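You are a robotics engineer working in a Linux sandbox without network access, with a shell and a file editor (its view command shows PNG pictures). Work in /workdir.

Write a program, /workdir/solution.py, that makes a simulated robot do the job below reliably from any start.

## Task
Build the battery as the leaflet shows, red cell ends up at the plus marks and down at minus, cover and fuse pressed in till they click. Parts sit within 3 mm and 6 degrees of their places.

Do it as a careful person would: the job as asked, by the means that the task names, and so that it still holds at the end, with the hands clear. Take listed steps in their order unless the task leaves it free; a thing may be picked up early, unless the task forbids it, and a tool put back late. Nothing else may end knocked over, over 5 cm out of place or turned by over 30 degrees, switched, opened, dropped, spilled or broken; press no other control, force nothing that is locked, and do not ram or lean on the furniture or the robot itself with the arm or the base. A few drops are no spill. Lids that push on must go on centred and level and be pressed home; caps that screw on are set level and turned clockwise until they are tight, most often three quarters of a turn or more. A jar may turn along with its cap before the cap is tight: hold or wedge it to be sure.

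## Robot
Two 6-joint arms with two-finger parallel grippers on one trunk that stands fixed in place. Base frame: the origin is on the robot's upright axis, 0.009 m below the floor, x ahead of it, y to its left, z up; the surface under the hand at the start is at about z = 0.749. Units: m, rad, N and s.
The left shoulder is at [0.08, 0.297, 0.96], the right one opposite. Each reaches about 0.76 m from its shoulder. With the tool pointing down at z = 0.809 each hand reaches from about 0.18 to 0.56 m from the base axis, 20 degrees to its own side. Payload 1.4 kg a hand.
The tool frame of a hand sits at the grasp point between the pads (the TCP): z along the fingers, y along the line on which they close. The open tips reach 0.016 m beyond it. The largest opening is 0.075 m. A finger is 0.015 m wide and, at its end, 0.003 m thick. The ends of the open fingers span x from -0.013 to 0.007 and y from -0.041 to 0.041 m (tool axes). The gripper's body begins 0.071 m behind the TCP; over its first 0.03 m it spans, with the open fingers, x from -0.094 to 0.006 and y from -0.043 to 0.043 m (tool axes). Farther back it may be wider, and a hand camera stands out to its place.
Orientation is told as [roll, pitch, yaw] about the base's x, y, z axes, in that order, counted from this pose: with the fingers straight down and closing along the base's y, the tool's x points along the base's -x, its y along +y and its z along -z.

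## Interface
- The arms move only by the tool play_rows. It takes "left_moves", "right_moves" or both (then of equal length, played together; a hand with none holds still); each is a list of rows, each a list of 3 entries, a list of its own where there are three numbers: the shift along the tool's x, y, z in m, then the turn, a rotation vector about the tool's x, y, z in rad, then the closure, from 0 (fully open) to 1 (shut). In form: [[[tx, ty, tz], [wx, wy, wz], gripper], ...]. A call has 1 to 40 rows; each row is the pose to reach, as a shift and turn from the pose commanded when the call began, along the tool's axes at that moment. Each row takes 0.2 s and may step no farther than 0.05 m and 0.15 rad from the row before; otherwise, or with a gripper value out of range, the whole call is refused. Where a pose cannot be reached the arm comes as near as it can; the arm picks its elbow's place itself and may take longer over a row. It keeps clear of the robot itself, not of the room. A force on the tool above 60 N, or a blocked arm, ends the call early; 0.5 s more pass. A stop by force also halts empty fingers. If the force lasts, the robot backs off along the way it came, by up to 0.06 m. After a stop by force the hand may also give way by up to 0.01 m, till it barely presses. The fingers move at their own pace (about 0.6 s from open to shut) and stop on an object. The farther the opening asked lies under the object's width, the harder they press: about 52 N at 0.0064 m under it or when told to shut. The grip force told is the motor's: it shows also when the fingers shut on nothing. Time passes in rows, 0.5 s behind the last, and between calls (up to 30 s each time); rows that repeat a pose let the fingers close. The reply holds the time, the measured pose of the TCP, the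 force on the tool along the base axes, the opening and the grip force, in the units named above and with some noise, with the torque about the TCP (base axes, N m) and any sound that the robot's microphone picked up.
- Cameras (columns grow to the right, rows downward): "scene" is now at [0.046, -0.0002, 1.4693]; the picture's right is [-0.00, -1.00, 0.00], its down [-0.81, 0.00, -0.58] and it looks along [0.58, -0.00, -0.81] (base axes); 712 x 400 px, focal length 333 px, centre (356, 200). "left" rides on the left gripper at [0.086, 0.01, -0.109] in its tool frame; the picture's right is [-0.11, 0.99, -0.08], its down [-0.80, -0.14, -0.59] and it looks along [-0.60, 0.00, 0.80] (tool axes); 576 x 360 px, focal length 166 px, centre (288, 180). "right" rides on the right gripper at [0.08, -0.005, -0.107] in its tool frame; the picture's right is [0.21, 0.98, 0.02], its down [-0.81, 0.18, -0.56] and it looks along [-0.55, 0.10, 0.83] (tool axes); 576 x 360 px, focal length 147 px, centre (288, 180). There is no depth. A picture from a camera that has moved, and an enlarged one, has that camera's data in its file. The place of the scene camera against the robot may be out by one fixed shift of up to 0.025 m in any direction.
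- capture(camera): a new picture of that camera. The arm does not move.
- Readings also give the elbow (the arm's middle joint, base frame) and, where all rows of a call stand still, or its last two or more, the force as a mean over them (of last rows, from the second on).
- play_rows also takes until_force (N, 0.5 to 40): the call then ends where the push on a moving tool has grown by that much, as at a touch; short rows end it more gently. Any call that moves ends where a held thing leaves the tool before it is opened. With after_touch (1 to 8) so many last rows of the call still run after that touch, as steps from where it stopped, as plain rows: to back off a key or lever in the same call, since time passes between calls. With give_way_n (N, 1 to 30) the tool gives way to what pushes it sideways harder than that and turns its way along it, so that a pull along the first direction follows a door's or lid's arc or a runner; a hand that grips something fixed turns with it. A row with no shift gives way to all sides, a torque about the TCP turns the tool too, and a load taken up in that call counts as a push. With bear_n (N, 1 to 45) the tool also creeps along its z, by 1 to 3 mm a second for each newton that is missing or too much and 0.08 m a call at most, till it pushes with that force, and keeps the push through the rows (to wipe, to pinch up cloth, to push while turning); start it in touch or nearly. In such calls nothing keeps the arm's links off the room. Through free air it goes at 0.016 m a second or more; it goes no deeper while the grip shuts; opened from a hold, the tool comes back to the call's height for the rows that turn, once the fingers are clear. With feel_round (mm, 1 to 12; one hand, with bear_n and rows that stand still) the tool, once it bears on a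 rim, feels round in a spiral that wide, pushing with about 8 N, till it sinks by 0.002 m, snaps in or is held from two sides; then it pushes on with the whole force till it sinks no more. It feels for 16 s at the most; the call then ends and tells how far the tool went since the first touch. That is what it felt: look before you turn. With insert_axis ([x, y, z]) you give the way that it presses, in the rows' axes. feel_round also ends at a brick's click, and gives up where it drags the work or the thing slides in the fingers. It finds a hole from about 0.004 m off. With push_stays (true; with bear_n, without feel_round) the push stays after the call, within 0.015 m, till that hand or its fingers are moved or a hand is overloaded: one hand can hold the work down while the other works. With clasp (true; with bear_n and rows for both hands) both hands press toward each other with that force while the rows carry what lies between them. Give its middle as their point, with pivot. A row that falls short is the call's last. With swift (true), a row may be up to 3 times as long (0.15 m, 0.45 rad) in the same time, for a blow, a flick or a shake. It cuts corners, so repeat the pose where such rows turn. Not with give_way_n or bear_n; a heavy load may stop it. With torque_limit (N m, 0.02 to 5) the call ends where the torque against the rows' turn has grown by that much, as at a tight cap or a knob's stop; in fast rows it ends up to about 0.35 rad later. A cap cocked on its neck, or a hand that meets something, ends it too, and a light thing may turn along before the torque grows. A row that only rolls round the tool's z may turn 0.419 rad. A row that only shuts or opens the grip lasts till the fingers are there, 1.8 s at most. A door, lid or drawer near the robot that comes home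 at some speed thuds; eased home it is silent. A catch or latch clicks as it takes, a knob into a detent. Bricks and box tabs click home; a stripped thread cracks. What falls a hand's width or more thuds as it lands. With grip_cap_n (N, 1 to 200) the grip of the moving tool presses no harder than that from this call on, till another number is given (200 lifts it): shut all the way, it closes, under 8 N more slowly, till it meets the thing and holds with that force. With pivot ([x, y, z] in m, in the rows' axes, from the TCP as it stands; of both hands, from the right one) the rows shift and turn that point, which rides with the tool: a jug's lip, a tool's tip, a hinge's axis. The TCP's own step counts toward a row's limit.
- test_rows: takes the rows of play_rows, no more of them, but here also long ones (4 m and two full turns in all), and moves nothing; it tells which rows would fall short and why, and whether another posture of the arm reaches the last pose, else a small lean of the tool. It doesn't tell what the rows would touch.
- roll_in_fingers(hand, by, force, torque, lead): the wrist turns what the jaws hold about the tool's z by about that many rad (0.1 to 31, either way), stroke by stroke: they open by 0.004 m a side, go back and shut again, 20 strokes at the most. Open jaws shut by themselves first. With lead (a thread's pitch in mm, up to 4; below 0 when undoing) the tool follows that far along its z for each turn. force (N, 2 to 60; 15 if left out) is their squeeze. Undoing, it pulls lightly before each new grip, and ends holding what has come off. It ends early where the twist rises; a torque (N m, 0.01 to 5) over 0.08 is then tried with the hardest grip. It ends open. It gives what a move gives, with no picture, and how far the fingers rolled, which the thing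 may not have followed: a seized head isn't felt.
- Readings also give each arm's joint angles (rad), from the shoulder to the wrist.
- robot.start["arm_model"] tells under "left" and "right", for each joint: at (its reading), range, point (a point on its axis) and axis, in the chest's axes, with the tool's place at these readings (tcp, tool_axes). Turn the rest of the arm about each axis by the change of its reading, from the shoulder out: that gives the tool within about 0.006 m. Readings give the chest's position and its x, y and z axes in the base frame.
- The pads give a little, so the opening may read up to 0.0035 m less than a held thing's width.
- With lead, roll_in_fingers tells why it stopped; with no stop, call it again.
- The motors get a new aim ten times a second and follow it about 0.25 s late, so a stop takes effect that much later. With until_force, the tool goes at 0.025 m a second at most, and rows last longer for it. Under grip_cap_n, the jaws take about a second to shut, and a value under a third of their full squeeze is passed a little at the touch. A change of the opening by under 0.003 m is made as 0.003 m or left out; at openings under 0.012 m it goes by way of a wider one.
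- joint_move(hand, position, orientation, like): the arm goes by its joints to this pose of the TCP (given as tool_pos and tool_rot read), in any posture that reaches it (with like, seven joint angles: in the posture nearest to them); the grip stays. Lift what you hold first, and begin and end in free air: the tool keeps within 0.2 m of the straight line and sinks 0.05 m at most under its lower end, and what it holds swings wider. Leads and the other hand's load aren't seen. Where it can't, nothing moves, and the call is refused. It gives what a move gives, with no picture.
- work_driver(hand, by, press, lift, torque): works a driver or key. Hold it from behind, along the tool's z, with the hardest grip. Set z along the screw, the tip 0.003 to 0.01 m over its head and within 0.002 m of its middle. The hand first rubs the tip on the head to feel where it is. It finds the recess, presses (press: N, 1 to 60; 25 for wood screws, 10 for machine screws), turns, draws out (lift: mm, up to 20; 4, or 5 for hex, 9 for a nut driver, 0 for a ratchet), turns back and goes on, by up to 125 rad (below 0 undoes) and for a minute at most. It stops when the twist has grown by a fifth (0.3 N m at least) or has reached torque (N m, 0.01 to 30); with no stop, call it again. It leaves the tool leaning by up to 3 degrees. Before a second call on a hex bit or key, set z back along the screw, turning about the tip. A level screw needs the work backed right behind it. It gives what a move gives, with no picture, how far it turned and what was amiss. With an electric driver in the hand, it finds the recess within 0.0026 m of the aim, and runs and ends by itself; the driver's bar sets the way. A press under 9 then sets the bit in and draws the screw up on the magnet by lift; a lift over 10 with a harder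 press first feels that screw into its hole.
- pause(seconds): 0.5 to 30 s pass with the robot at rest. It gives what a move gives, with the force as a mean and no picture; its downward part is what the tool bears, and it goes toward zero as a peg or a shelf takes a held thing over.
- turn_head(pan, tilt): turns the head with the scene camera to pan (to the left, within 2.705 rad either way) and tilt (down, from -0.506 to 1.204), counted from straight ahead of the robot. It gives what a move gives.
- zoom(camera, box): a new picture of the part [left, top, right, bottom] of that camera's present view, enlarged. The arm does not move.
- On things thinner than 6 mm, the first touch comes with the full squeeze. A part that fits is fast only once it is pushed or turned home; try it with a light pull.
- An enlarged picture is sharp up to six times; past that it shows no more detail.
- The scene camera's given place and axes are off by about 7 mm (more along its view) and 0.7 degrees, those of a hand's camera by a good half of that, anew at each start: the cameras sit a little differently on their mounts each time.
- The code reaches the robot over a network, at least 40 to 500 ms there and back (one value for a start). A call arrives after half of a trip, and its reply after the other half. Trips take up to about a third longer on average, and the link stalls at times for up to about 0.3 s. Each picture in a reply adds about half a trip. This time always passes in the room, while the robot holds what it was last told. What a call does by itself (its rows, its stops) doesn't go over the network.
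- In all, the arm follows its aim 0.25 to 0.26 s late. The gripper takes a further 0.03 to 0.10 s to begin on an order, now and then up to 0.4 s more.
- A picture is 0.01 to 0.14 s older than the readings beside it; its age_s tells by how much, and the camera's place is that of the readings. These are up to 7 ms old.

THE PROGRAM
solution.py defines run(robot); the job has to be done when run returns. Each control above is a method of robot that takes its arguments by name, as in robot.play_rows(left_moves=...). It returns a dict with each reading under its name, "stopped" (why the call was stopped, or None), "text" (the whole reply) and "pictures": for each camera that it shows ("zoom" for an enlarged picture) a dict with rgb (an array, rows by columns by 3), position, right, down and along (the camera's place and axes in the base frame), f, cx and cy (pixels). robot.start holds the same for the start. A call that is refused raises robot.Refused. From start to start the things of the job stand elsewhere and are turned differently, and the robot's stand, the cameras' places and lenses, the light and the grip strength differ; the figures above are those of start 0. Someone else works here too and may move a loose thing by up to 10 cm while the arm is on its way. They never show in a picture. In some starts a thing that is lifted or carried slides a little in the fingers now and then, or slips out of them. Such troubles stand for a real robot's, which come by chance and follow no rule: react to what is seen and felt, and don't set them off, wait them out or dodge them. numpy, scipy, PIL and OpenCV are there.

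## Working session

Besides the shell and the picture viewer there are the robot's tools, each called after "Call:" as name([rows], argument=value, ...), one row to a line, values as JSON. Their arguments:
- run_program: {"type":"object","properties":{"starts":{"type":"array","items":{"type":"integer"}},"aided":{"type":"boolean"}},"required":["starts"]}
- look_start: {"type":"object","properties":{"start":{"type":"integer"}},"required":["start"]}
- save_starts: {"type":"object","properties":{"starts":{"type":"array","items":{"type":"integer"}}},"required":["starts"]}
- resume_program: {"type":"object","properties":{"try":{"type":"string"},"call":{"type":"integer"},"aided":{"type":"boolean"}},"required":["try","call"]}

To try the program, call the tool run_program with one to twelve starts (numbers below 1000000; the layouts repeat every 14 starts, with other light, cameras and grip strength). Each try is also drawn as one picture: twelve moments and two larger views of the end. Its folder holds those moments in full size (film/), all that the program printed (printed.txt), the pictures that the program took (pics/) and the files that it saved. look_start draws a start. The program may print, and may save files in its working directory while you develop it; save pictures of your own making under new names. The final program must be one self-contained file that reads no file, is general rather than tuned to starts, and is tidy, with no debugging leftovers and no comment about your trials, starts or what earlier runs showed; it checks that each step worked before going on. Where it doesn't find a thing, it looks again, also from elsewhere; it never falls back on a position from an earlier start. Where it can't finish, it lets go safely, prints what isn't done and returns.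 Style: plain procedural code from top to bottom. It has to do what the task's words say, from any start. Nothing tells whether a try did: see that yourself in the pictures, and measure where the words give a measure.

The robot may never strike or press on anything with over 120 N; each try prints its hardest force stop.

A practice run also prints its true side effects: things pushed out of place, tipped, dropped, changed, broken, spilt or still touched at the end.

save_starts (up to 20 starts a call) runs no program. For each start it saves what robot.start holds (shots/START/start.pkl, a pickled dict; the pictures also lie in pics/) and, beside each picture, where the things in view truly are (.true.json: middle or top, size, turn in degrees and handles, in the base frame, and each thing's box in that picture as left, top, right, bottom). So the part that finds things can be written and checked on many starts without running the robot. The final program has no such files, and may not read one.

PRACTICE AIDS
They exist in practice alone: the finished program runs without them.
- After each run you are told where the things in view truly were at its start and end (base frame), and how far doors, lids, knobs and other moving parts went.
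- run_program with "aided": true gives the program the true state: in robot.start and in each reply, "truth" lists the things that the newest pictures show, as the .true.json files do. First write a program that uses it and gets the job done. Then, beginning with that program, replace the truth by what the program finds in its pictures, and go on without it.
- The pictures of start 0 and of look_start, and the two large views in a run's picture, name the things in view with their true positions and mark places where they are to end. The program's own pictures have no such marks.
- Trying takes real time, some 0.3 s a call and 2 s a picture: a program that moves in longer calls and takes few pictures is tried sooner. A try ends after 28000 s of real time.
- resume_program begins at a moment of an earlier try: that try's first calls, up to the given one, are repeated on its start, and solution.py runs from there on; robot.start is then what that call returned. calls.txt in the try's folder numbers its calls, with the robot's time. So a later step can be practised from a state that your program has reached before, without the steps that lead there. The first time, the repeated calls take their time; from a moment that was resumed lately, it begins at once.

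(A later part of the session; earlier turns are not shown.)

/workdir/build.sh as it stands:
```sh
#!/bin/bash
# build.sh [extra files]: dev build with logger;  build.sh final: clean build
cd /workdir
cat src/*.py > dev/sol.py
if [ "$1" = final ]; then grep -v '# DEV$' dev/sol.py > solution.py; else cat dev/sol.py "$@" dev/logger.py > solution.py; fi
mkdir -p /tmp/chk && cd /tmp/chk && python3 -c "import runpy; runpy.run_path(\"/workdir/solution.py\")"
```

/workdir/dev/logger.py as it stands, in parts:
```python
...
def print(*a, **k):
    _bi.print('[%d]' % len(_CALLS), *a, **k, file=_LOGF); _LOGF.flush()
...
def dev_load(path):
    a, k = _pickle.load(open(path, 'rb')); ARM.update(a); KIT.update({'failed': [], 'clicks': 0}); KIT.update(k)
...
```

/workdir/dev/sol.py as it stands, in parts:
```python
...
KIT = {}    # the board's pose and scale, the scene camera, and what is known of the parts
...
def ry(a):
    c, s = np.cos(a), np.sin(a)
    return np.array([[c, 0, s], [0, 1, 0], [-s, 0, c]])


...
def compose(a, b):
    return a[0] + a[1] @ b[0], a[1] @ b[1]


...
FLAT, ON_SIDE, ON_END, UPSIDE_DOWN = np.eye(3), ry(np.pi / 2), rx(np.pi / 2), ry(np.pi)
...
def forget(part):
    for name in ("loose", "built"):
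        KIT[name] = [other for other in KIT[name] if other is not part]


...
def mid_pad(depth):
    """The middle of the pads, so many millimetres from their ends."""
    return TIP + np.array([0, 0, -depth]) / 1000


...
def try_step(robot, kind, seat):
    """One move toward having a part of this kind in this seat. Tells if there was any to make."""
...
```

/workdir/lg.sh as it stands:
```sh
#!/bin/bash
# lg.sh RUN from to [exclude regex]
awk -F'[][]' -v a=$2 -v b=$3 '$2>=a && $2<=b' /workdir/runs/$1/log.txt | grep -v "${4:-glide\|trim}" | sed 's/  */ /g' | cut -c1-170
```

Call:
resume_program(try="058_start228", call=684)

```text
start 228: the program ran to its end; ended at 1262 s after 146 calls; force stops 0; side effects: pack board was pushed out of place; picture: runs/061_start228/film.png
truly, at the start (base frame, m): battery cell middle [0.441, 0.034, 0.783], turned -91.0 degrees; battery cell middle [0.442, 0.149, 0.783], turned 138.0 degrees; battery cell middle [0.426, 0.224, 0.783], turned -42.0 degrees; battery cell middle [0.456, 0.266, 0.783], turned 61.0 degrees; battery cell middle [0.488, 0.039, 0.783], turned 176.0 degrees; battery cell middle [0.487, 0.177, 0.783], turned 145.0 degrees; battery cell middle [0.466, 0.214, 0.783], turned -11.0 degrees; battery cell middle [0.537, 0.102, 0.783], turned 132.0 degrees; battery cell middle [0.535, 0.153, 0.783], turned -78.0 degrees; battery cell middle [0.533, 0.205, 0.783], turned 164.0 degrees; cell spacer middle [0.538, -0.198, 0.767], turned 84.0 degrees; contact board middle [0.623, -0.187, 0.764], turned 102.0 degrees; battery cover middle [0.648, 0.175, 0.777], turned 11.0 degrees; blade fuse middle [0.414, -0.178, 0.74], turned -90.0 degrees; folded blue t-shirt middle [0.549, -0.474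, 0.789], turned -87.0 degrees; folded blue t-shirt middle [0.55, -0.473, 0.768], turned -86.0 degrees
truly, at the end (base frame, m): battery cell middle [0.364, 0.032, 0.787], turned 35.0 degrees; battery cell middle [0.387, 0.033, 0.787], turned 77.0 degrees; cell spacer middle [0.377, -0.013, 0.823], turned 92.0 degrees; contact board middle [0.377, -0.013, 0.83], turned -88.0 degrees; battery cover middle [0.377, -0.012, 0.808], turned -88.0 degrees; blade fuse middle [0.377, -0.012, 0.851], turned 92.0 degrees; blue t-shirt middle [0.515, 0.491, 0.769], its own corners (two of the hem, then the upper outer ends) [[0.438, 0.48, 0.739], [0.51, 0.494, 0.739], [0.57, 0.392, 0.739], [0.458, 0.564, 0.739]], the middle of its top edge [0.601, 0.471, 0.743], 20% lying open; folded blue t-shirt middle [0.549, -0.474, 0.789], turned -87.0 degrees; folded blue t-shirt middle [0.55, -0.473, 0.768], turned -86.0 degrees; folded blue t-shirt middle [0.554, -0.481, 0.747], turned -89.0 degrees
real s 328 cpu 28
```

```bash
cd /workdir && ./lg.sh 061_start228 12 200 'trim' | head -120
```

```text
[12] fit contact board s220/231 s199/267 l136/221 l266/316 r197/217 r96/117 moved [-0.2 -0.1 -0.4] [-0. 1.7 -0.3] [ 1. 10. 3. -8. -4. -2.]
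[12] SEATED contact board [-0.2 -0.1 -0.4] [ 1.7 -0. ]
[12] PLAN cover right 2.9 True 0 2 0.054 [ -68. -103. -0.] [ 0. 0. 18.]
[13] glide right [ 3. -5. 1. 1. 1. -0.] [-0.5 0.6 1.4] [ 1. 1. 1. -1. 1. 1.] [ 0.1 -0.2 1.2] 0.07
[15] fit cover s109/184 s263/322 r189/213 r150/169 moved [-0.1 1.1 0.9] [0.8 0.3 0.2] [-8. 2. 2. -4. -7. -6.]
[16] glide right [ 1. -6. -1. -3. -1. 3.] [1. 1.6 1.6] [ 1. 1. 1. -1. 0. 1.] [ 0.7 -1. 0. ] 0.07
[18] glide right [-1. -7. 1. 0. -1. -2.] [ 0.5 -0.1 1.7] [0. 1. 0. 0. 0. 0.] [-0.5 -0.4 0.6] 0.07
[18] at grasp [-1. -0.9 -1.8]
[19] gripped 0.0541 0.0545 [-0.9 -0.6 -1.6]
[20] glide right [ 1. 5. 0. 5. -2. -2.] [-1.9 -0.7 -1.3] [ 0. -1. -1. 1. 0. 0.] [-0.6 -0.2 -2.5] 0.0541
[21] glide right [ 0. 3. 12. -7. -2. -2.] [-1. -0.5 -4.1] [ 1. 1. -1. 1. 1. -1.] [-2.9 -4.1 -2. ] 0.0541
[24] slid [0. 0. 0.] 0.0
[24] fit cover s53/79 s124/197 l137/177 l246/303 r129/167 r110/131 moved [-0.9 -0.5 0.8] [ 0.1 -0.1 0.1] grip change [ 0.6 0.3 -0.6] [ -1. -4. 13. -11. 2. 2.]
[25] glide right [ -2. -11. 3. -9. -4. 1.] [1.5 1.4 3.6] [ 0. 0. 1. -1. 0. 1.] [1. 1.6 0. ] 0.0541
[28] slid [-1. 0. 0.] 0.0
[28] fit cover s56/79 s125/195 l196/225 l246/293 r152/179 r144/167 moved [-0.4 -0.4 0.6] [-0.3 -0.5 0. ] grip change [-0.3 -0.1 0.4] [ 1. -10. 21. -12. 4. -1.]
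[31] glide right [ 2. -1. -1. -1. 2. 2.] [0.1 0.7 0.7] [0. 1. 0. 0. 0. 0.] [-0.9 -1.2 0.2] 0.0541
[31] entering [0.8 0.4 2.1]
[32] glide right [ 1. 2. -7. 1. 0. 1.] [0.7 1.2 0.9] [ 0. -1. 1. -1. 0. 0.] [ 3.6 3.1 -0.6] 0.0541
[32] lowered 2 [ -0.8 -1.3 -44.3] -0.004
[33] glide right [-1. -1. 5. -7. -1. 1.] [ 0.3 0. -1. ] [ 0. 1. 1. -1. 0. 0.] [ 0.1 -0.3 0.7] 0.0541
[33] lowered 2 [ -0.2 -0.1 -18.2] -0.004
[34] glide right [ 1. -9. -1. 7. -1. 1.] [-0.6 0.1 3.9] [ 0. 1. 1. -1. 0. 0.] [ 0. -0.1 3.6] 0.0541
[34] lowered 2 [ 0.6 -0.2 0.2] -0.004
[34] let go True 0.0541
[37] glide right [-0. 4. -7. 7. -1. -0.] [-0.1 -0.2 -0.1] [ 0. -1. -1. 1. 0. 0.] [ 0.1 0.2 -2.3] 0.07
[38] glide right [-5. -3. 5. -1. 0. -9.] [-1.2 -0.9 -0.4] [-1. -1. 1. -1. -1. -1.] [ 2. -1.5 1. ] 0.07
[41] fit cover s185/195 s137/137 l168/202 l211/213 r172/202 r159/159 moved [-0.2 0.9 1.3] [0.2 0.3 0.1] [-2. 6. 1. -2. -6. -5.]
[41] SEATED cover [-0.1 0.9 1.2] [ 0.3 -0.2]
[42] glide left [-4. -6. 6. -2. -0. -6.] [-1.9 -1.1 1. ] [-1. 1. -1. 1. -1. -1.] [-2.1 3.2 -1.3] 0.0099
[44] fit cover s84/98 s56/56 l159/178 l50/50 moved [ 0.5 -0. -1.7] [ 0.1 0.1 -0.1] [ 6. 0. 0. -6. 4. 6.]
[45] glide left [-2. 4. 5. -0. 6. 1.] [-2.3 -0.1 -2.7] [-1. 1. 1. -1. 0. 0.] [-0.9 0.4 0.9] 0.0099
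[47] glide left [ 2. -5. -0. -1. 5. -0.] [ 0.5 -0.6 2.3] [0. 1. 0. 0. 0. 0.] [-0.8 0.4 2.9] 0.0099
[48] press 5 [-0.7 -0.5 -0.7] [ 0.4 -0.5 4.4] 0.0099
[49] press 10 [-1.2 -0.9 0.5] [-0.8 -1.3 5.5] 0.0099
[50] TEXT heard: snap
[50] press 15 [-0.7 -1.2 2.9] [-1.1 0.5 11.1] 0.0099
[51] press 20 [-0.7 -0.9 4.1] [ 0. 0.1 19.9] 0.0099
[52] press 25 [ 0.7 -1.5 6.5] [ 0.8 0.1 23.4] 0.0099
[52] pressed 30 1 -1.0
[55] glide left [ 2. -21. 1. -2. -1. -1.] [ 1.7 -0.2 8.7] [ 1. -1. -1. 1. 0. 0.] [-1.8 1.3 -2.2] 0.0099
[56] glide left [ 1. -6. -5. 11. 1. 4.] [-1. -0.8 2.7] [ 1. -1. 1. -1. 1. 1.] [1.3 0.6 1.5] 0.0099
[59] fit cover s185/193 s137/137 l171/200 l219/221 r171/200 r172/172 moved [-0.3 0.8 0.1] [0.1 0.3 0. ] [-3. 6. -0. -1. -6. -5.]
[59] SEATED cover [-0.2 0.8 0.1] [ 0.3 -0.1]
[59] STATE 13
[62] PLAN fuse right 11.2 False 0 17 0.019 [-90. -20. 2.] [-101. -251. 2.]
[63] glide right [ 4. -10. 10. -5. 3. 2.] [-1.2 -0.3 1.3] [ 1. 1. 1. -1. 1. 1.] [-0.2 0.4 1.8] 0.0309
[65] guesses [0.6 0.27]
[65] fit fuse s0/0 s18/21 r57/80 r200/210 moved [-0.9 0.6 0.2] [-0.2 0.1 0. ] [-2. -1. 4. -3. 3. -1.]
[66] glide right [ 1. -3. 7. -8. -3. 1.] [-0.7 0.1 -0.5] [ 1. 1. 1. -1. -1. 0.] [1.5 1.2 1.1] 0.0309
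[69] glide right [-1. -1. -3. 4. 2. -1.] [ 0.9 -0.2 0.8] [0. 1. 0. 0. 0. 0.] [-1.9 -0.1 0.8] 0.0309
[69] at grasp [ 0.1 -0.9 -0.8]
[70] gripped 0.0187 0.0194 [-0.2 -0.8 -0.9]
[71] glide right [-3. 2. -1. 0. -1. -1.] [ 0.6 -0.6 -0.6] [ 0. -1. -1. 1. 0. 0.] [ 0.6 -1. -1.1] 0.0187
[73] glide right [-3. 1. -2. -5. 5. -1.] [ 1.9 -1.4 -0.3] [-1. 1. 1. -1. 1. 1.] [-0.2 0.4 1.6] 0.0187
[76] slid [-0.5 0. 0. ] 0.0
[76] fit fuse s37/48 s19/20 l17/27 l358/374 r60/70 r6/6 moved [0.1 1.9 1.1] [ 0.2 -0.9 2.6] grip change [ 0.2 -0.3 -0.4] [ 1. -2. -0. -0. -5. 0.]
[77] glide right [ 0. -19. -10. 32. 1. 1.] [ 0.3 -0.1 6.1] [ 1. 1. 1. -1. 1. 1.] [-0.1 -1.3 8.1] 0.0187
[80] glide right [-3. 0. 3. -3. 1. 1.] [-0.6 -1. -0.7] [ 0. -1. -1. 1. 0. 0.] [ 0.3 0.4 -1.6] 0.0306
[81] glide right [-1. 1. 7. -5. -3. -0.] [-0.3 0.4 -1.9] [-1. -1. -1. 1. -1. -1.] [ 0.8 1.2 -1.2] 0.0306
[81] STATE 13
[84] PLAN fuse right 5.6 True 0.0052 1 0.019 [-101. -253. 2.] [ 0. 4. 89.]
[85] glide right [-4. 1. -4. 1. -1. -2.] [ 1. -0.5 0.1] [ 1. 1. 1. -1. 1. 1.] [0.8 0.9 1.5] 0.0306
[87] guesses [0.78 0.26]
[87] fit fuse s45/56 s30/30 r77/80 r9/12 moved [-0.2 0.4 0.6] [-1. -0.1 -0.1] [-4. 0. -4. 4. 1. -5.]
[88] glide right [-2. -2. -1. 2. 1. -4.] [ 0.7 -0.7 0.8] [-1. 1. 1. -1. 1. -1.] [0.1 0.3 0.8] 0.0306
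[91] glide right [ 2. -9. 1. -1. -0. -1.] [1.2 1.3 1.8] [0. 1. 0. 0. 0. 0.] [-0.7 -1. 3.4] 0.0306
[91] at grasp [-1.5 -1.1 -3. ]
[92] gripped 0.0187 0.0193 [ 0.3 0.6 -1.9]
[93] glide right [-1. 1. 4. -2. 1. -1.] [-0.9 -0.9 -0.6] [ 0. -1. 0. 1. 0. 0.] [ 1.4 0.5 -1.7] 0.0187
[95] glide right [ 6. -10. -5. 16. 4. 9.] [-1.7 1.5 3.2] [ 1. 1. 1. -1. 1. 1.] [-0.4 0.5 1.3] 0.0187
[96] glide left [ 0. -0. -8. 13. -1. -0.] [-0.2 0.2 1.5] [-1. 1. 1. -1. -1. -1.] [-0.1 -0.2 0.6] 0.0
[99] slid [2.5 0. 0.5] 0.0
[99] fit fuse s0/0 s50/63 l49/61 l171/182 r50/67 r127/149 moved [-0.2 0.2 0.2] [ 0.9 1.2 -0. ] grip change [2.4 0.3 0.3] [ -0. -1. 6. -12. -2. 3.]
[100] glide right [ 2. 1. -2. 0. -2. 1.] [-0.3 1.4 0.2] [ 1. 1. 1. -1. 1. -1.] [0.4 0.2 2.2] 0.0187
[103] slid [ 0. -0. 0.5] 0.0
[103] fit fuse s0/0 s56/72 l36/56 l167/180 r50/68 r126/150 moved [-0.1 -0.2 0.4] [-0.9 1.3 1. ] grip change [-0.4 -0.1 0.2] [ 2. -0. 9. -16. 3. 4.]
[109] slid [0. 0. 0.5] 0.0
[109] fit fuse s0/0 s54/69 l38/56 l166/181 r59/68 r128/150 moved [-0.1 -0. 0.2] [-0.1 -1.5 -0.4] grip change [-0. 0. 0.2] [ 5. 1. 10. -16. 7. 4.]
[110] glide right [ 0. -1. -2. 0. -1. -2.] [0.3 0.6 1. ] [0. 1. 0. 0. 0. 0.] [-0.7 -1.1 1.6] 0.0187
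[110] entering [0.4 0.1 1.9]
[111] wedging [ 0.1 0.5 -4.9] [-0.7 -0.3 1. ]
[112] wedging [ 1.2 0.1 -4.1] [0.3 0.4 2.4]
[113] wedging [ 1.5 0.2 -3.5] [1.1 0. 4.8]
[114] wedging [ 0.2 2.1 -3.5] [-0.7 0.5 5.6]
[115] wedging [-0. 0.8 -5.4] [-0.8 -0.5 0.8]
[118] slid [ 0. -0. -0.] 0.0
[118] fit fuse s0/0 s59/73 l36/43 l157/169 r39/56 r93/114 moved [-0.4 0.1 -0. ] [0.8 1.4 0.1] grip change [ 0.2 0.1 -0.3] [ 6. 2. 9. -16. 5. 4.]
[118] wedged True [-0.6 3. 5.1] [ 1.5 -16.3]
[119] glide left [ 2. 6. -12. 8. 2. 3.] [0.8 1.2 1.9] [ 1. -1. -1. 1. 1. 1.] [ 0. -0.7 -0.2] 0.0
[119] let go True 0.0187
[122] glide right [ -1. 2. 8. -14. 0. -1.] [ 0.1 -0.8 -1.2] [ 1. -1. -1. 1. 1. 1.] [ 0.7 0.1 -1.7] 0.0306
[123] glide right [ 0. -3. 1. 7. 3. -0.] [-1.8 1. 0.2] [-1. -1. -1. 1. -1. -1.] [ 0.6 0.4 -0.8] 0.0306
[126] fit fuse s21/47 s184/206 l23/50 l243/271 r34/49 r153/179 moved [-0.5 -0.6 4.4] [ 9.1 1.1 -2.6] [-4. 12. -9. 4. -5. -8.]
[126] guesses [ 0.79 0.79 0.78 0.68 -0.35 0.84]
[126] fit fuse s45/48 s185/204 l51/58 l246/273 r48/49 r152/177 moved [-0.6 1.9 -0.4] [-5.3 2.1 -0.7] [ -4. 13. -10. 4. -4. -8.]
[126] SEATED fuse [-0.5 1.8 4.2] [ 2.2 -20.5]
[127] glide left [-4. 3. 1. 3. -2. -3.] [-1.9 -0.6 -1.4] [-1. 1. 1. -1. -1. -1.] [0.5 0.3 1. ] 0.0099
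[129] fit fuse s0/0 s89/131 l46/52 l122/148 moved [-0.5 0. 1.1] [1. 0.4 0.4] [ 5. -7. 5. -2. 5. 7.]
[130] glide left [-1. -2. -2. 6. 5. -8.] [-1.6 -0.7 1.5] [-1. 0. 1. -1. 0. -1.] [ 1.8 -1.5 1.3] 0.0099
[134] glide left [ -1. -10. 4. -0. 2. 1.] [-0.5 -0.3 3.6] [0. 1. 0. 0. 0. 0.] [-2.9 4. 2.7] 0.0102
[135] press 5 [ 0.5 -1.2 -2.2] [0.1 0.8 3.4] 0.0102
[136] press 10 [-0.7 -2.3 -0.9] [ 1.3 -0.3 6.5] 0.0099
[137] TEXT heard: snap
[137] press 15 [-0.4 -5.8 4.1] [-0.3 0. 11.9] 0.0099
[138] press 20 [-0.6 -6.2 5.6] [-1.5 0.8 15. ] 0.0099
[139] press 25 [-0.2 -5.9 7.5] [-2.9 2.5 22.3] 0.0099
[139] pressed 30 1 -1.0
[142] glide left [ 4. 4. -7. 5. -0. 4.] [1.6 1.5 0. ] [ 1. 1. -1. 1. 0. 1.] [-3.1 2.9 -0.6] 0.0099
[143] glide left [-2. -1. 2. -1. -2. -3.] [-0.2 -0.4 -0.5] [ 1. -1. 1. -1. 1. 1.] [2.1 1. 0.8] 0.0099
[146] fit fuse s44/44 s187/203 l40/44 l223/253 r44/44 r151/177 moved [-0.3 0.1 0.5] [0. 1.1 0. ] [ -7. 16. -15. 8. -4. -11.]
[146] SEATED fuse [-0.3 0.1 0.5] [ 1.1 -0. ]
[146] []
```

```bash
cd /workdir && cat > dev/resume.py <<'E'

def run(robot):
    global take
    dev_load('/workdir/runs/058_start228/state684.pkl')
    for kind in ("spacer","contact board"):
        p=[p for p in KIT["loose"] if p["kind"]==kind][0]; forget(p); p["pose"]=p["seat"]; KIT["built"].append(p)
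    c=[p for p in KIT["loose"] if p["kind"]=="cover"][0]
    forget(c)
    old=take
    def take(robot,plan):
        ok=old(robot,plan)
        pad=mid_pad(6); a=-0.2
        plan["part"]["grip"]=compose((pad-ry(a)@pad+[-0.004,0,-0.016],ry(a)),plan["part"]["grip"])
        return ok
    try_step(robot,"cover",((0,0,18),FLAT))
    print([p["kind"] for p in KIT["built"]][-3:])
E
./build.sh /workdir/dev/resume.py
```

```text
(no output)
```

Call:
resume_program(try="058_start228", call=684)

```text
start 228: the program ran to its end; ended at 1129 s after 63 calls; force stops 0; side effects: pack board was pushed out of place; picture: runs/062_start228/film.png
truly, at the start (base frame, m): battery cell middle [0.441, 0.034, 0.783], turned -91.0 degrees; battery cell middle [0.442, 0.149, 0.783], turned 138.0 degrees; battery cell middle [0.426, 0.224, 0.783], turned -42.0 degrees; battery cell middle [0.456, 0.266, 0.783], turned 61.0 degrees; battery cell middle [0.488, 0.039, 0.783], turned 176.0 degrees; battery cell middle [0.487, 0.177, 0.783], turned 145.0 degrees; battery cell middle [0.466, 0.214, 0.783], turned -11.0 degrees; battery cell middle [0.537, 0.102, 0.783], turned 132.0 degrees; battery cell middle [0.535, 0.153, 0.783], turned -78.0 degrees; battery cell middle [0.533, 0.205, 0.783], turned 164.0 degrees; cell spacer middle [0.538, -0.198, 0.767], turned 84.0 degrees; contact board middle [0.623, -0.187, 0.764], turned 102.0 degrees; battery cover middle [0.648, 0.175, 0.777], turned 11.0 degrees; blade fuse middle [0.414, -0.178, 0.74], turned -90.0 degrees; folded blue t-shirt middle [0.549, -0.474, 0.789], turned -87.0 degrees; folded blue t-shirt middle [0.55, -0.473, 0.768], turned -86.0 degrees
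truly, at the end (base frame, m): battery cell middle [0.364, 0.04, 0.787], turned 36.0 degrees; battery cell middle [0.387, 0.04, 0.787], turned 78.0 degrees; cell spacer middle [0.377, -0.005, 0.823], turned 92.0 degrees; contact board middle [0.377, -0.005, 0.83], turned -88.0 degrees; battery cover middle [0.377, -0.005, 0.808], turned -88.0 degrees; blade fuse middle [0.276, -0.035, 0.753], turned -58.0 degrees; blue t-shirt middle [0.515, 0.491, 0.769], its own corners (two of the hem, then the upper outer ends) [[0.438, 0.48, 0.739], [0.51, 0.494, 0.739], [0.57, 0.392, 0.739], [0.458, 0.564, 0.739]], the middle of its top edge [0.601, 0.471, 0.743], 20% lying open; folded blue t-shirt middle [0.549, -0.474, 0.789], turned -87.0 degrees; folded blue t-shirt middle [0.55, -0.473, 0.768], turned -86.0 degrees; folded blue t-shirt middle [0.554, -0.481, 0.747], turned -89.0 degrees
real s 133 cpu 13
```

```bash
cd /workdir && ./lg.sh 062_start228 9 50 'trim' | head -60;  ./lg.sh 061_start228 0 12 'trim' | head; grep -n "board" runs/061_start228/log.txt | head -5
```

```text
[9] glide right [ 6. -5. -0. 2. 1. 3.] [-0.9 1.5 1.5] [ 1. 1. 1. -1. 1. 1.] [-0.1 -0.1 1.2] 0.07
[11] fit cover s114/183 s264/322 r186/213 r153/173 moved [-0.1 1.1 0.9] [0.8 0.3 0.2] [-7. 2. 2. -4. -7. -6.]
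[12] glide right [ 1. -3. -3. -3. -0. 1.] [1.5 1.5 1.3] [ 0. 1. 1. -1. 0. 0.] [ 0.5 -0.7 -0.1] 0.07
[13] glide right [-1. -7. -0. 1. -1. -1.] [0.9 0.4 2.2] [0. 1. 0. 0. 0. 0.] [-1. -0.4 0.5] 0.07
[13] at grasp [-0. 0. -2.2]
[14] gripped 0.0541 0.0545 [ 0.3 0.2 -2. ]
[15] glide right [-1. 0. 6. -2. 1. 1.] [-1.4 -1.4 -1.3] [ 0. -1. -1. 1. 0. 0.] [ 0.1 0.4 -1.7] 0.0541
[16] glide right [-24. 15. 0. 117. 75. -3.] [ -2.2 -35.1 6.2] [ 1. 1. -1. 1. 1. -1.] [-3. -8.5 -0.2] 0.0541
[16] The cover caught on something.
[17] glide right [ -4. 11. -4. -10. 10. 3.] [ 4.1 -0.6 -3.3] [ 0. 1. -1. -1. 0. 0.] [-2.2 -3.3 -1.4] 0.0541
[20] slid [11. 0. 14.] 15.8
[20] fit cover s11/30 s52/71 l121/175 l55/86 r175/190 r253/274 moved [-0.8 7.3 -3.4] [ 4.8 0.4 -0.1] grip change [14.4 0.7 18. ] [ 6. -8. 19. 6. 27. 1.]
[21] glide right [ -0. 2. 10. -11. -2. 2.] [-0. 0.6 -3.5] [-1. -1. 1. -1. -1. -1.] [ 2.6 3.9 -0.4] 0.0541
[24] slid [-4. 0. -0.] -1.4
[24] fit cover s27/79 s64/202 l141/184 l191/296 r130/163 r118/137 moved [-0.1 -6.4 0.3] [-0.9 -0.1 0.1] grip change [ 0.9 -0.2 -1.5] [ -2. -15. 36. -8. 11. -8.]
[25] glide right [ 2. 1. -1. -1. 1. 7.] [-0.7 0.9 -0.3] [ 1. 1. 1. -1. 1. 1.] [0.1 0.8 0. ] 0.0541
[28] slid [-6. 0. 1.] -1.4
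[28] fit cover s30/72 s64/197 l191/224 l223/292 r155/181 r143/153 moved [-0.4 -7. 0.5] [-1.3 -0.2 0. ] grip change [-0.4 -0. 0.2] [ -9. -26. 49. -17. 6. -10.]
[35] glide right [ 0. 5. -3. 0. -3. 0.] [-0.3 0.7 -1.5] [0. 1. 0. 0. 0. 0.] [-0.7 -1.3 -0.1] 0.0541
[35] entering [ 0.6 -0.3 4.3]
[36] glide right [ 1. -5. -5. 2. -3. 4.] [0. 1.7 3.4] [ 1. 0. 1. -1. 1. 1.] [1.5 0.7 0.3] 0.0541
[36] lowered 2 [ -0.1 -2.2 -29.5] -0.004
[37] glide right [ 0. -5. 7. -6. -3. -1.] [-0.4 0.3 0.1] [ 0. 1. 1. -1. 1. -1.] [-0.3 0.6 -0.6] 0.0541
[37] lowered 2 [ 0.6 -0.5 -4.5] -0.004
[38] glide right [ -0. -17. 8. 3. -3. 1.] [-0.9 -0.6 5.2] [ 0. 1. 1. -1. 1. 0.] [-0.6 -0.3 2.7] 0.0541
[38] lowered 2 [ 1. 0.2 -1. ] -0.004
[38] let go True 0.0541
[41] glide right [-1. -8. 17. -5. -1. -1.] [-1.5 -2.3 -0.7] [ 0. -1. -1. 1. 0. 0.] [-1. -1.2 -1.5] 0.07
[42] glide right [ 6. -1. -6. 4. 4. 7.] [0.6 1. 1.6] [-1. -1. 1. -1. -1. -1.] [ 2.3 -2.6 0.8] 0.07
[45] fit cover s92/195 s51/137 l168/202 l210/213 r166/202 r163/163 moved [-0.5 0.7 1.2] [-0.1 0.4 0.1] [-19. 18. -16. 10. -7. -24.]
[45] SEATED cover [-0.4 0.7 1.2] [0.4 0.1]
[46] glide left [ -8. 3. -12. 12. -5. -8.] [-2.2 -2.4 1.7] [-1. 1. -1. 1. -1. -1.] [-2.6 2.5 -0.5] 0.0099
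[48] fit cover s38/130 s39/60 l159/178 l49/49 moved [ 0.5 0.2 -1.2] [-0.3 -0.1 -0.3] [ -2. 7. -14. -7. 10. -1.]
[49] glide left [ 1. 7. -3. 4. 0. 4.] [-0.4 0.8 -2. ] [ 1. 0. 1. -1. -1. 1.] [ 1.7 -1.4 1.5] 0.0099
[0] 1036.2
[3] fit cover s38/170 s134/136 l71/176 l216/219 r58/186 r40/167 moved [ 1.6 -1.6 -8. ] [ 0.8 -0.3 -0.7] [-5. 4. -3. 6. 7. 6.]
[3] guesses [-0.22 -0.37 -0.32 -0.39 -0.44 -0.31 -0.31 -0.24]
[3] fit cover s37/170 s134/136 l69/176 l224/226 r56/190 r39/167 moved [ 2.7 -1.6 -7.6] [ 0.8 -1.2 -0.4] [-4. 3. -5. 7. 5. 3.]
[3] The cover is not in its seat.
[4] STATE 12
[9] found cover [ -69. -103. 35.] [-0.01 -0.02 1. ] 404 80 1.47
[12] fit contact board s220/231 s199/267 l136/221 l266/316 r197/217 r96/117 moved [-0.2 -0.1 -0.4] [-0. 1.7 -0.3] [ 1. 10. 3. -8. -4. -2.]
[12] SEATED contact board [-0.2 -0.1 -0.4] [ 1.7 -0. ]
[12] PLAN cover right 2.9 True 0 2 0.054 [ -68. -103. -0.] [ 0. 0. 18.]
8:[12] fit contact board s220/231 s199/267 l136/221 l266/316 r197/217 r96/117 moved [-0.2 -0.1 -0.4] [-0.   1.7 -0.3] [ 1. 10.  3. -8. -4. -2.]
9:[12] SEATED contact board [-0.2 -0.1 -0.4] [ 1.7 -0. ]
```

```bash
cd /workdir && cp -r src dev/src_c14a && ./build.sh
```

```text
(no output)
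```

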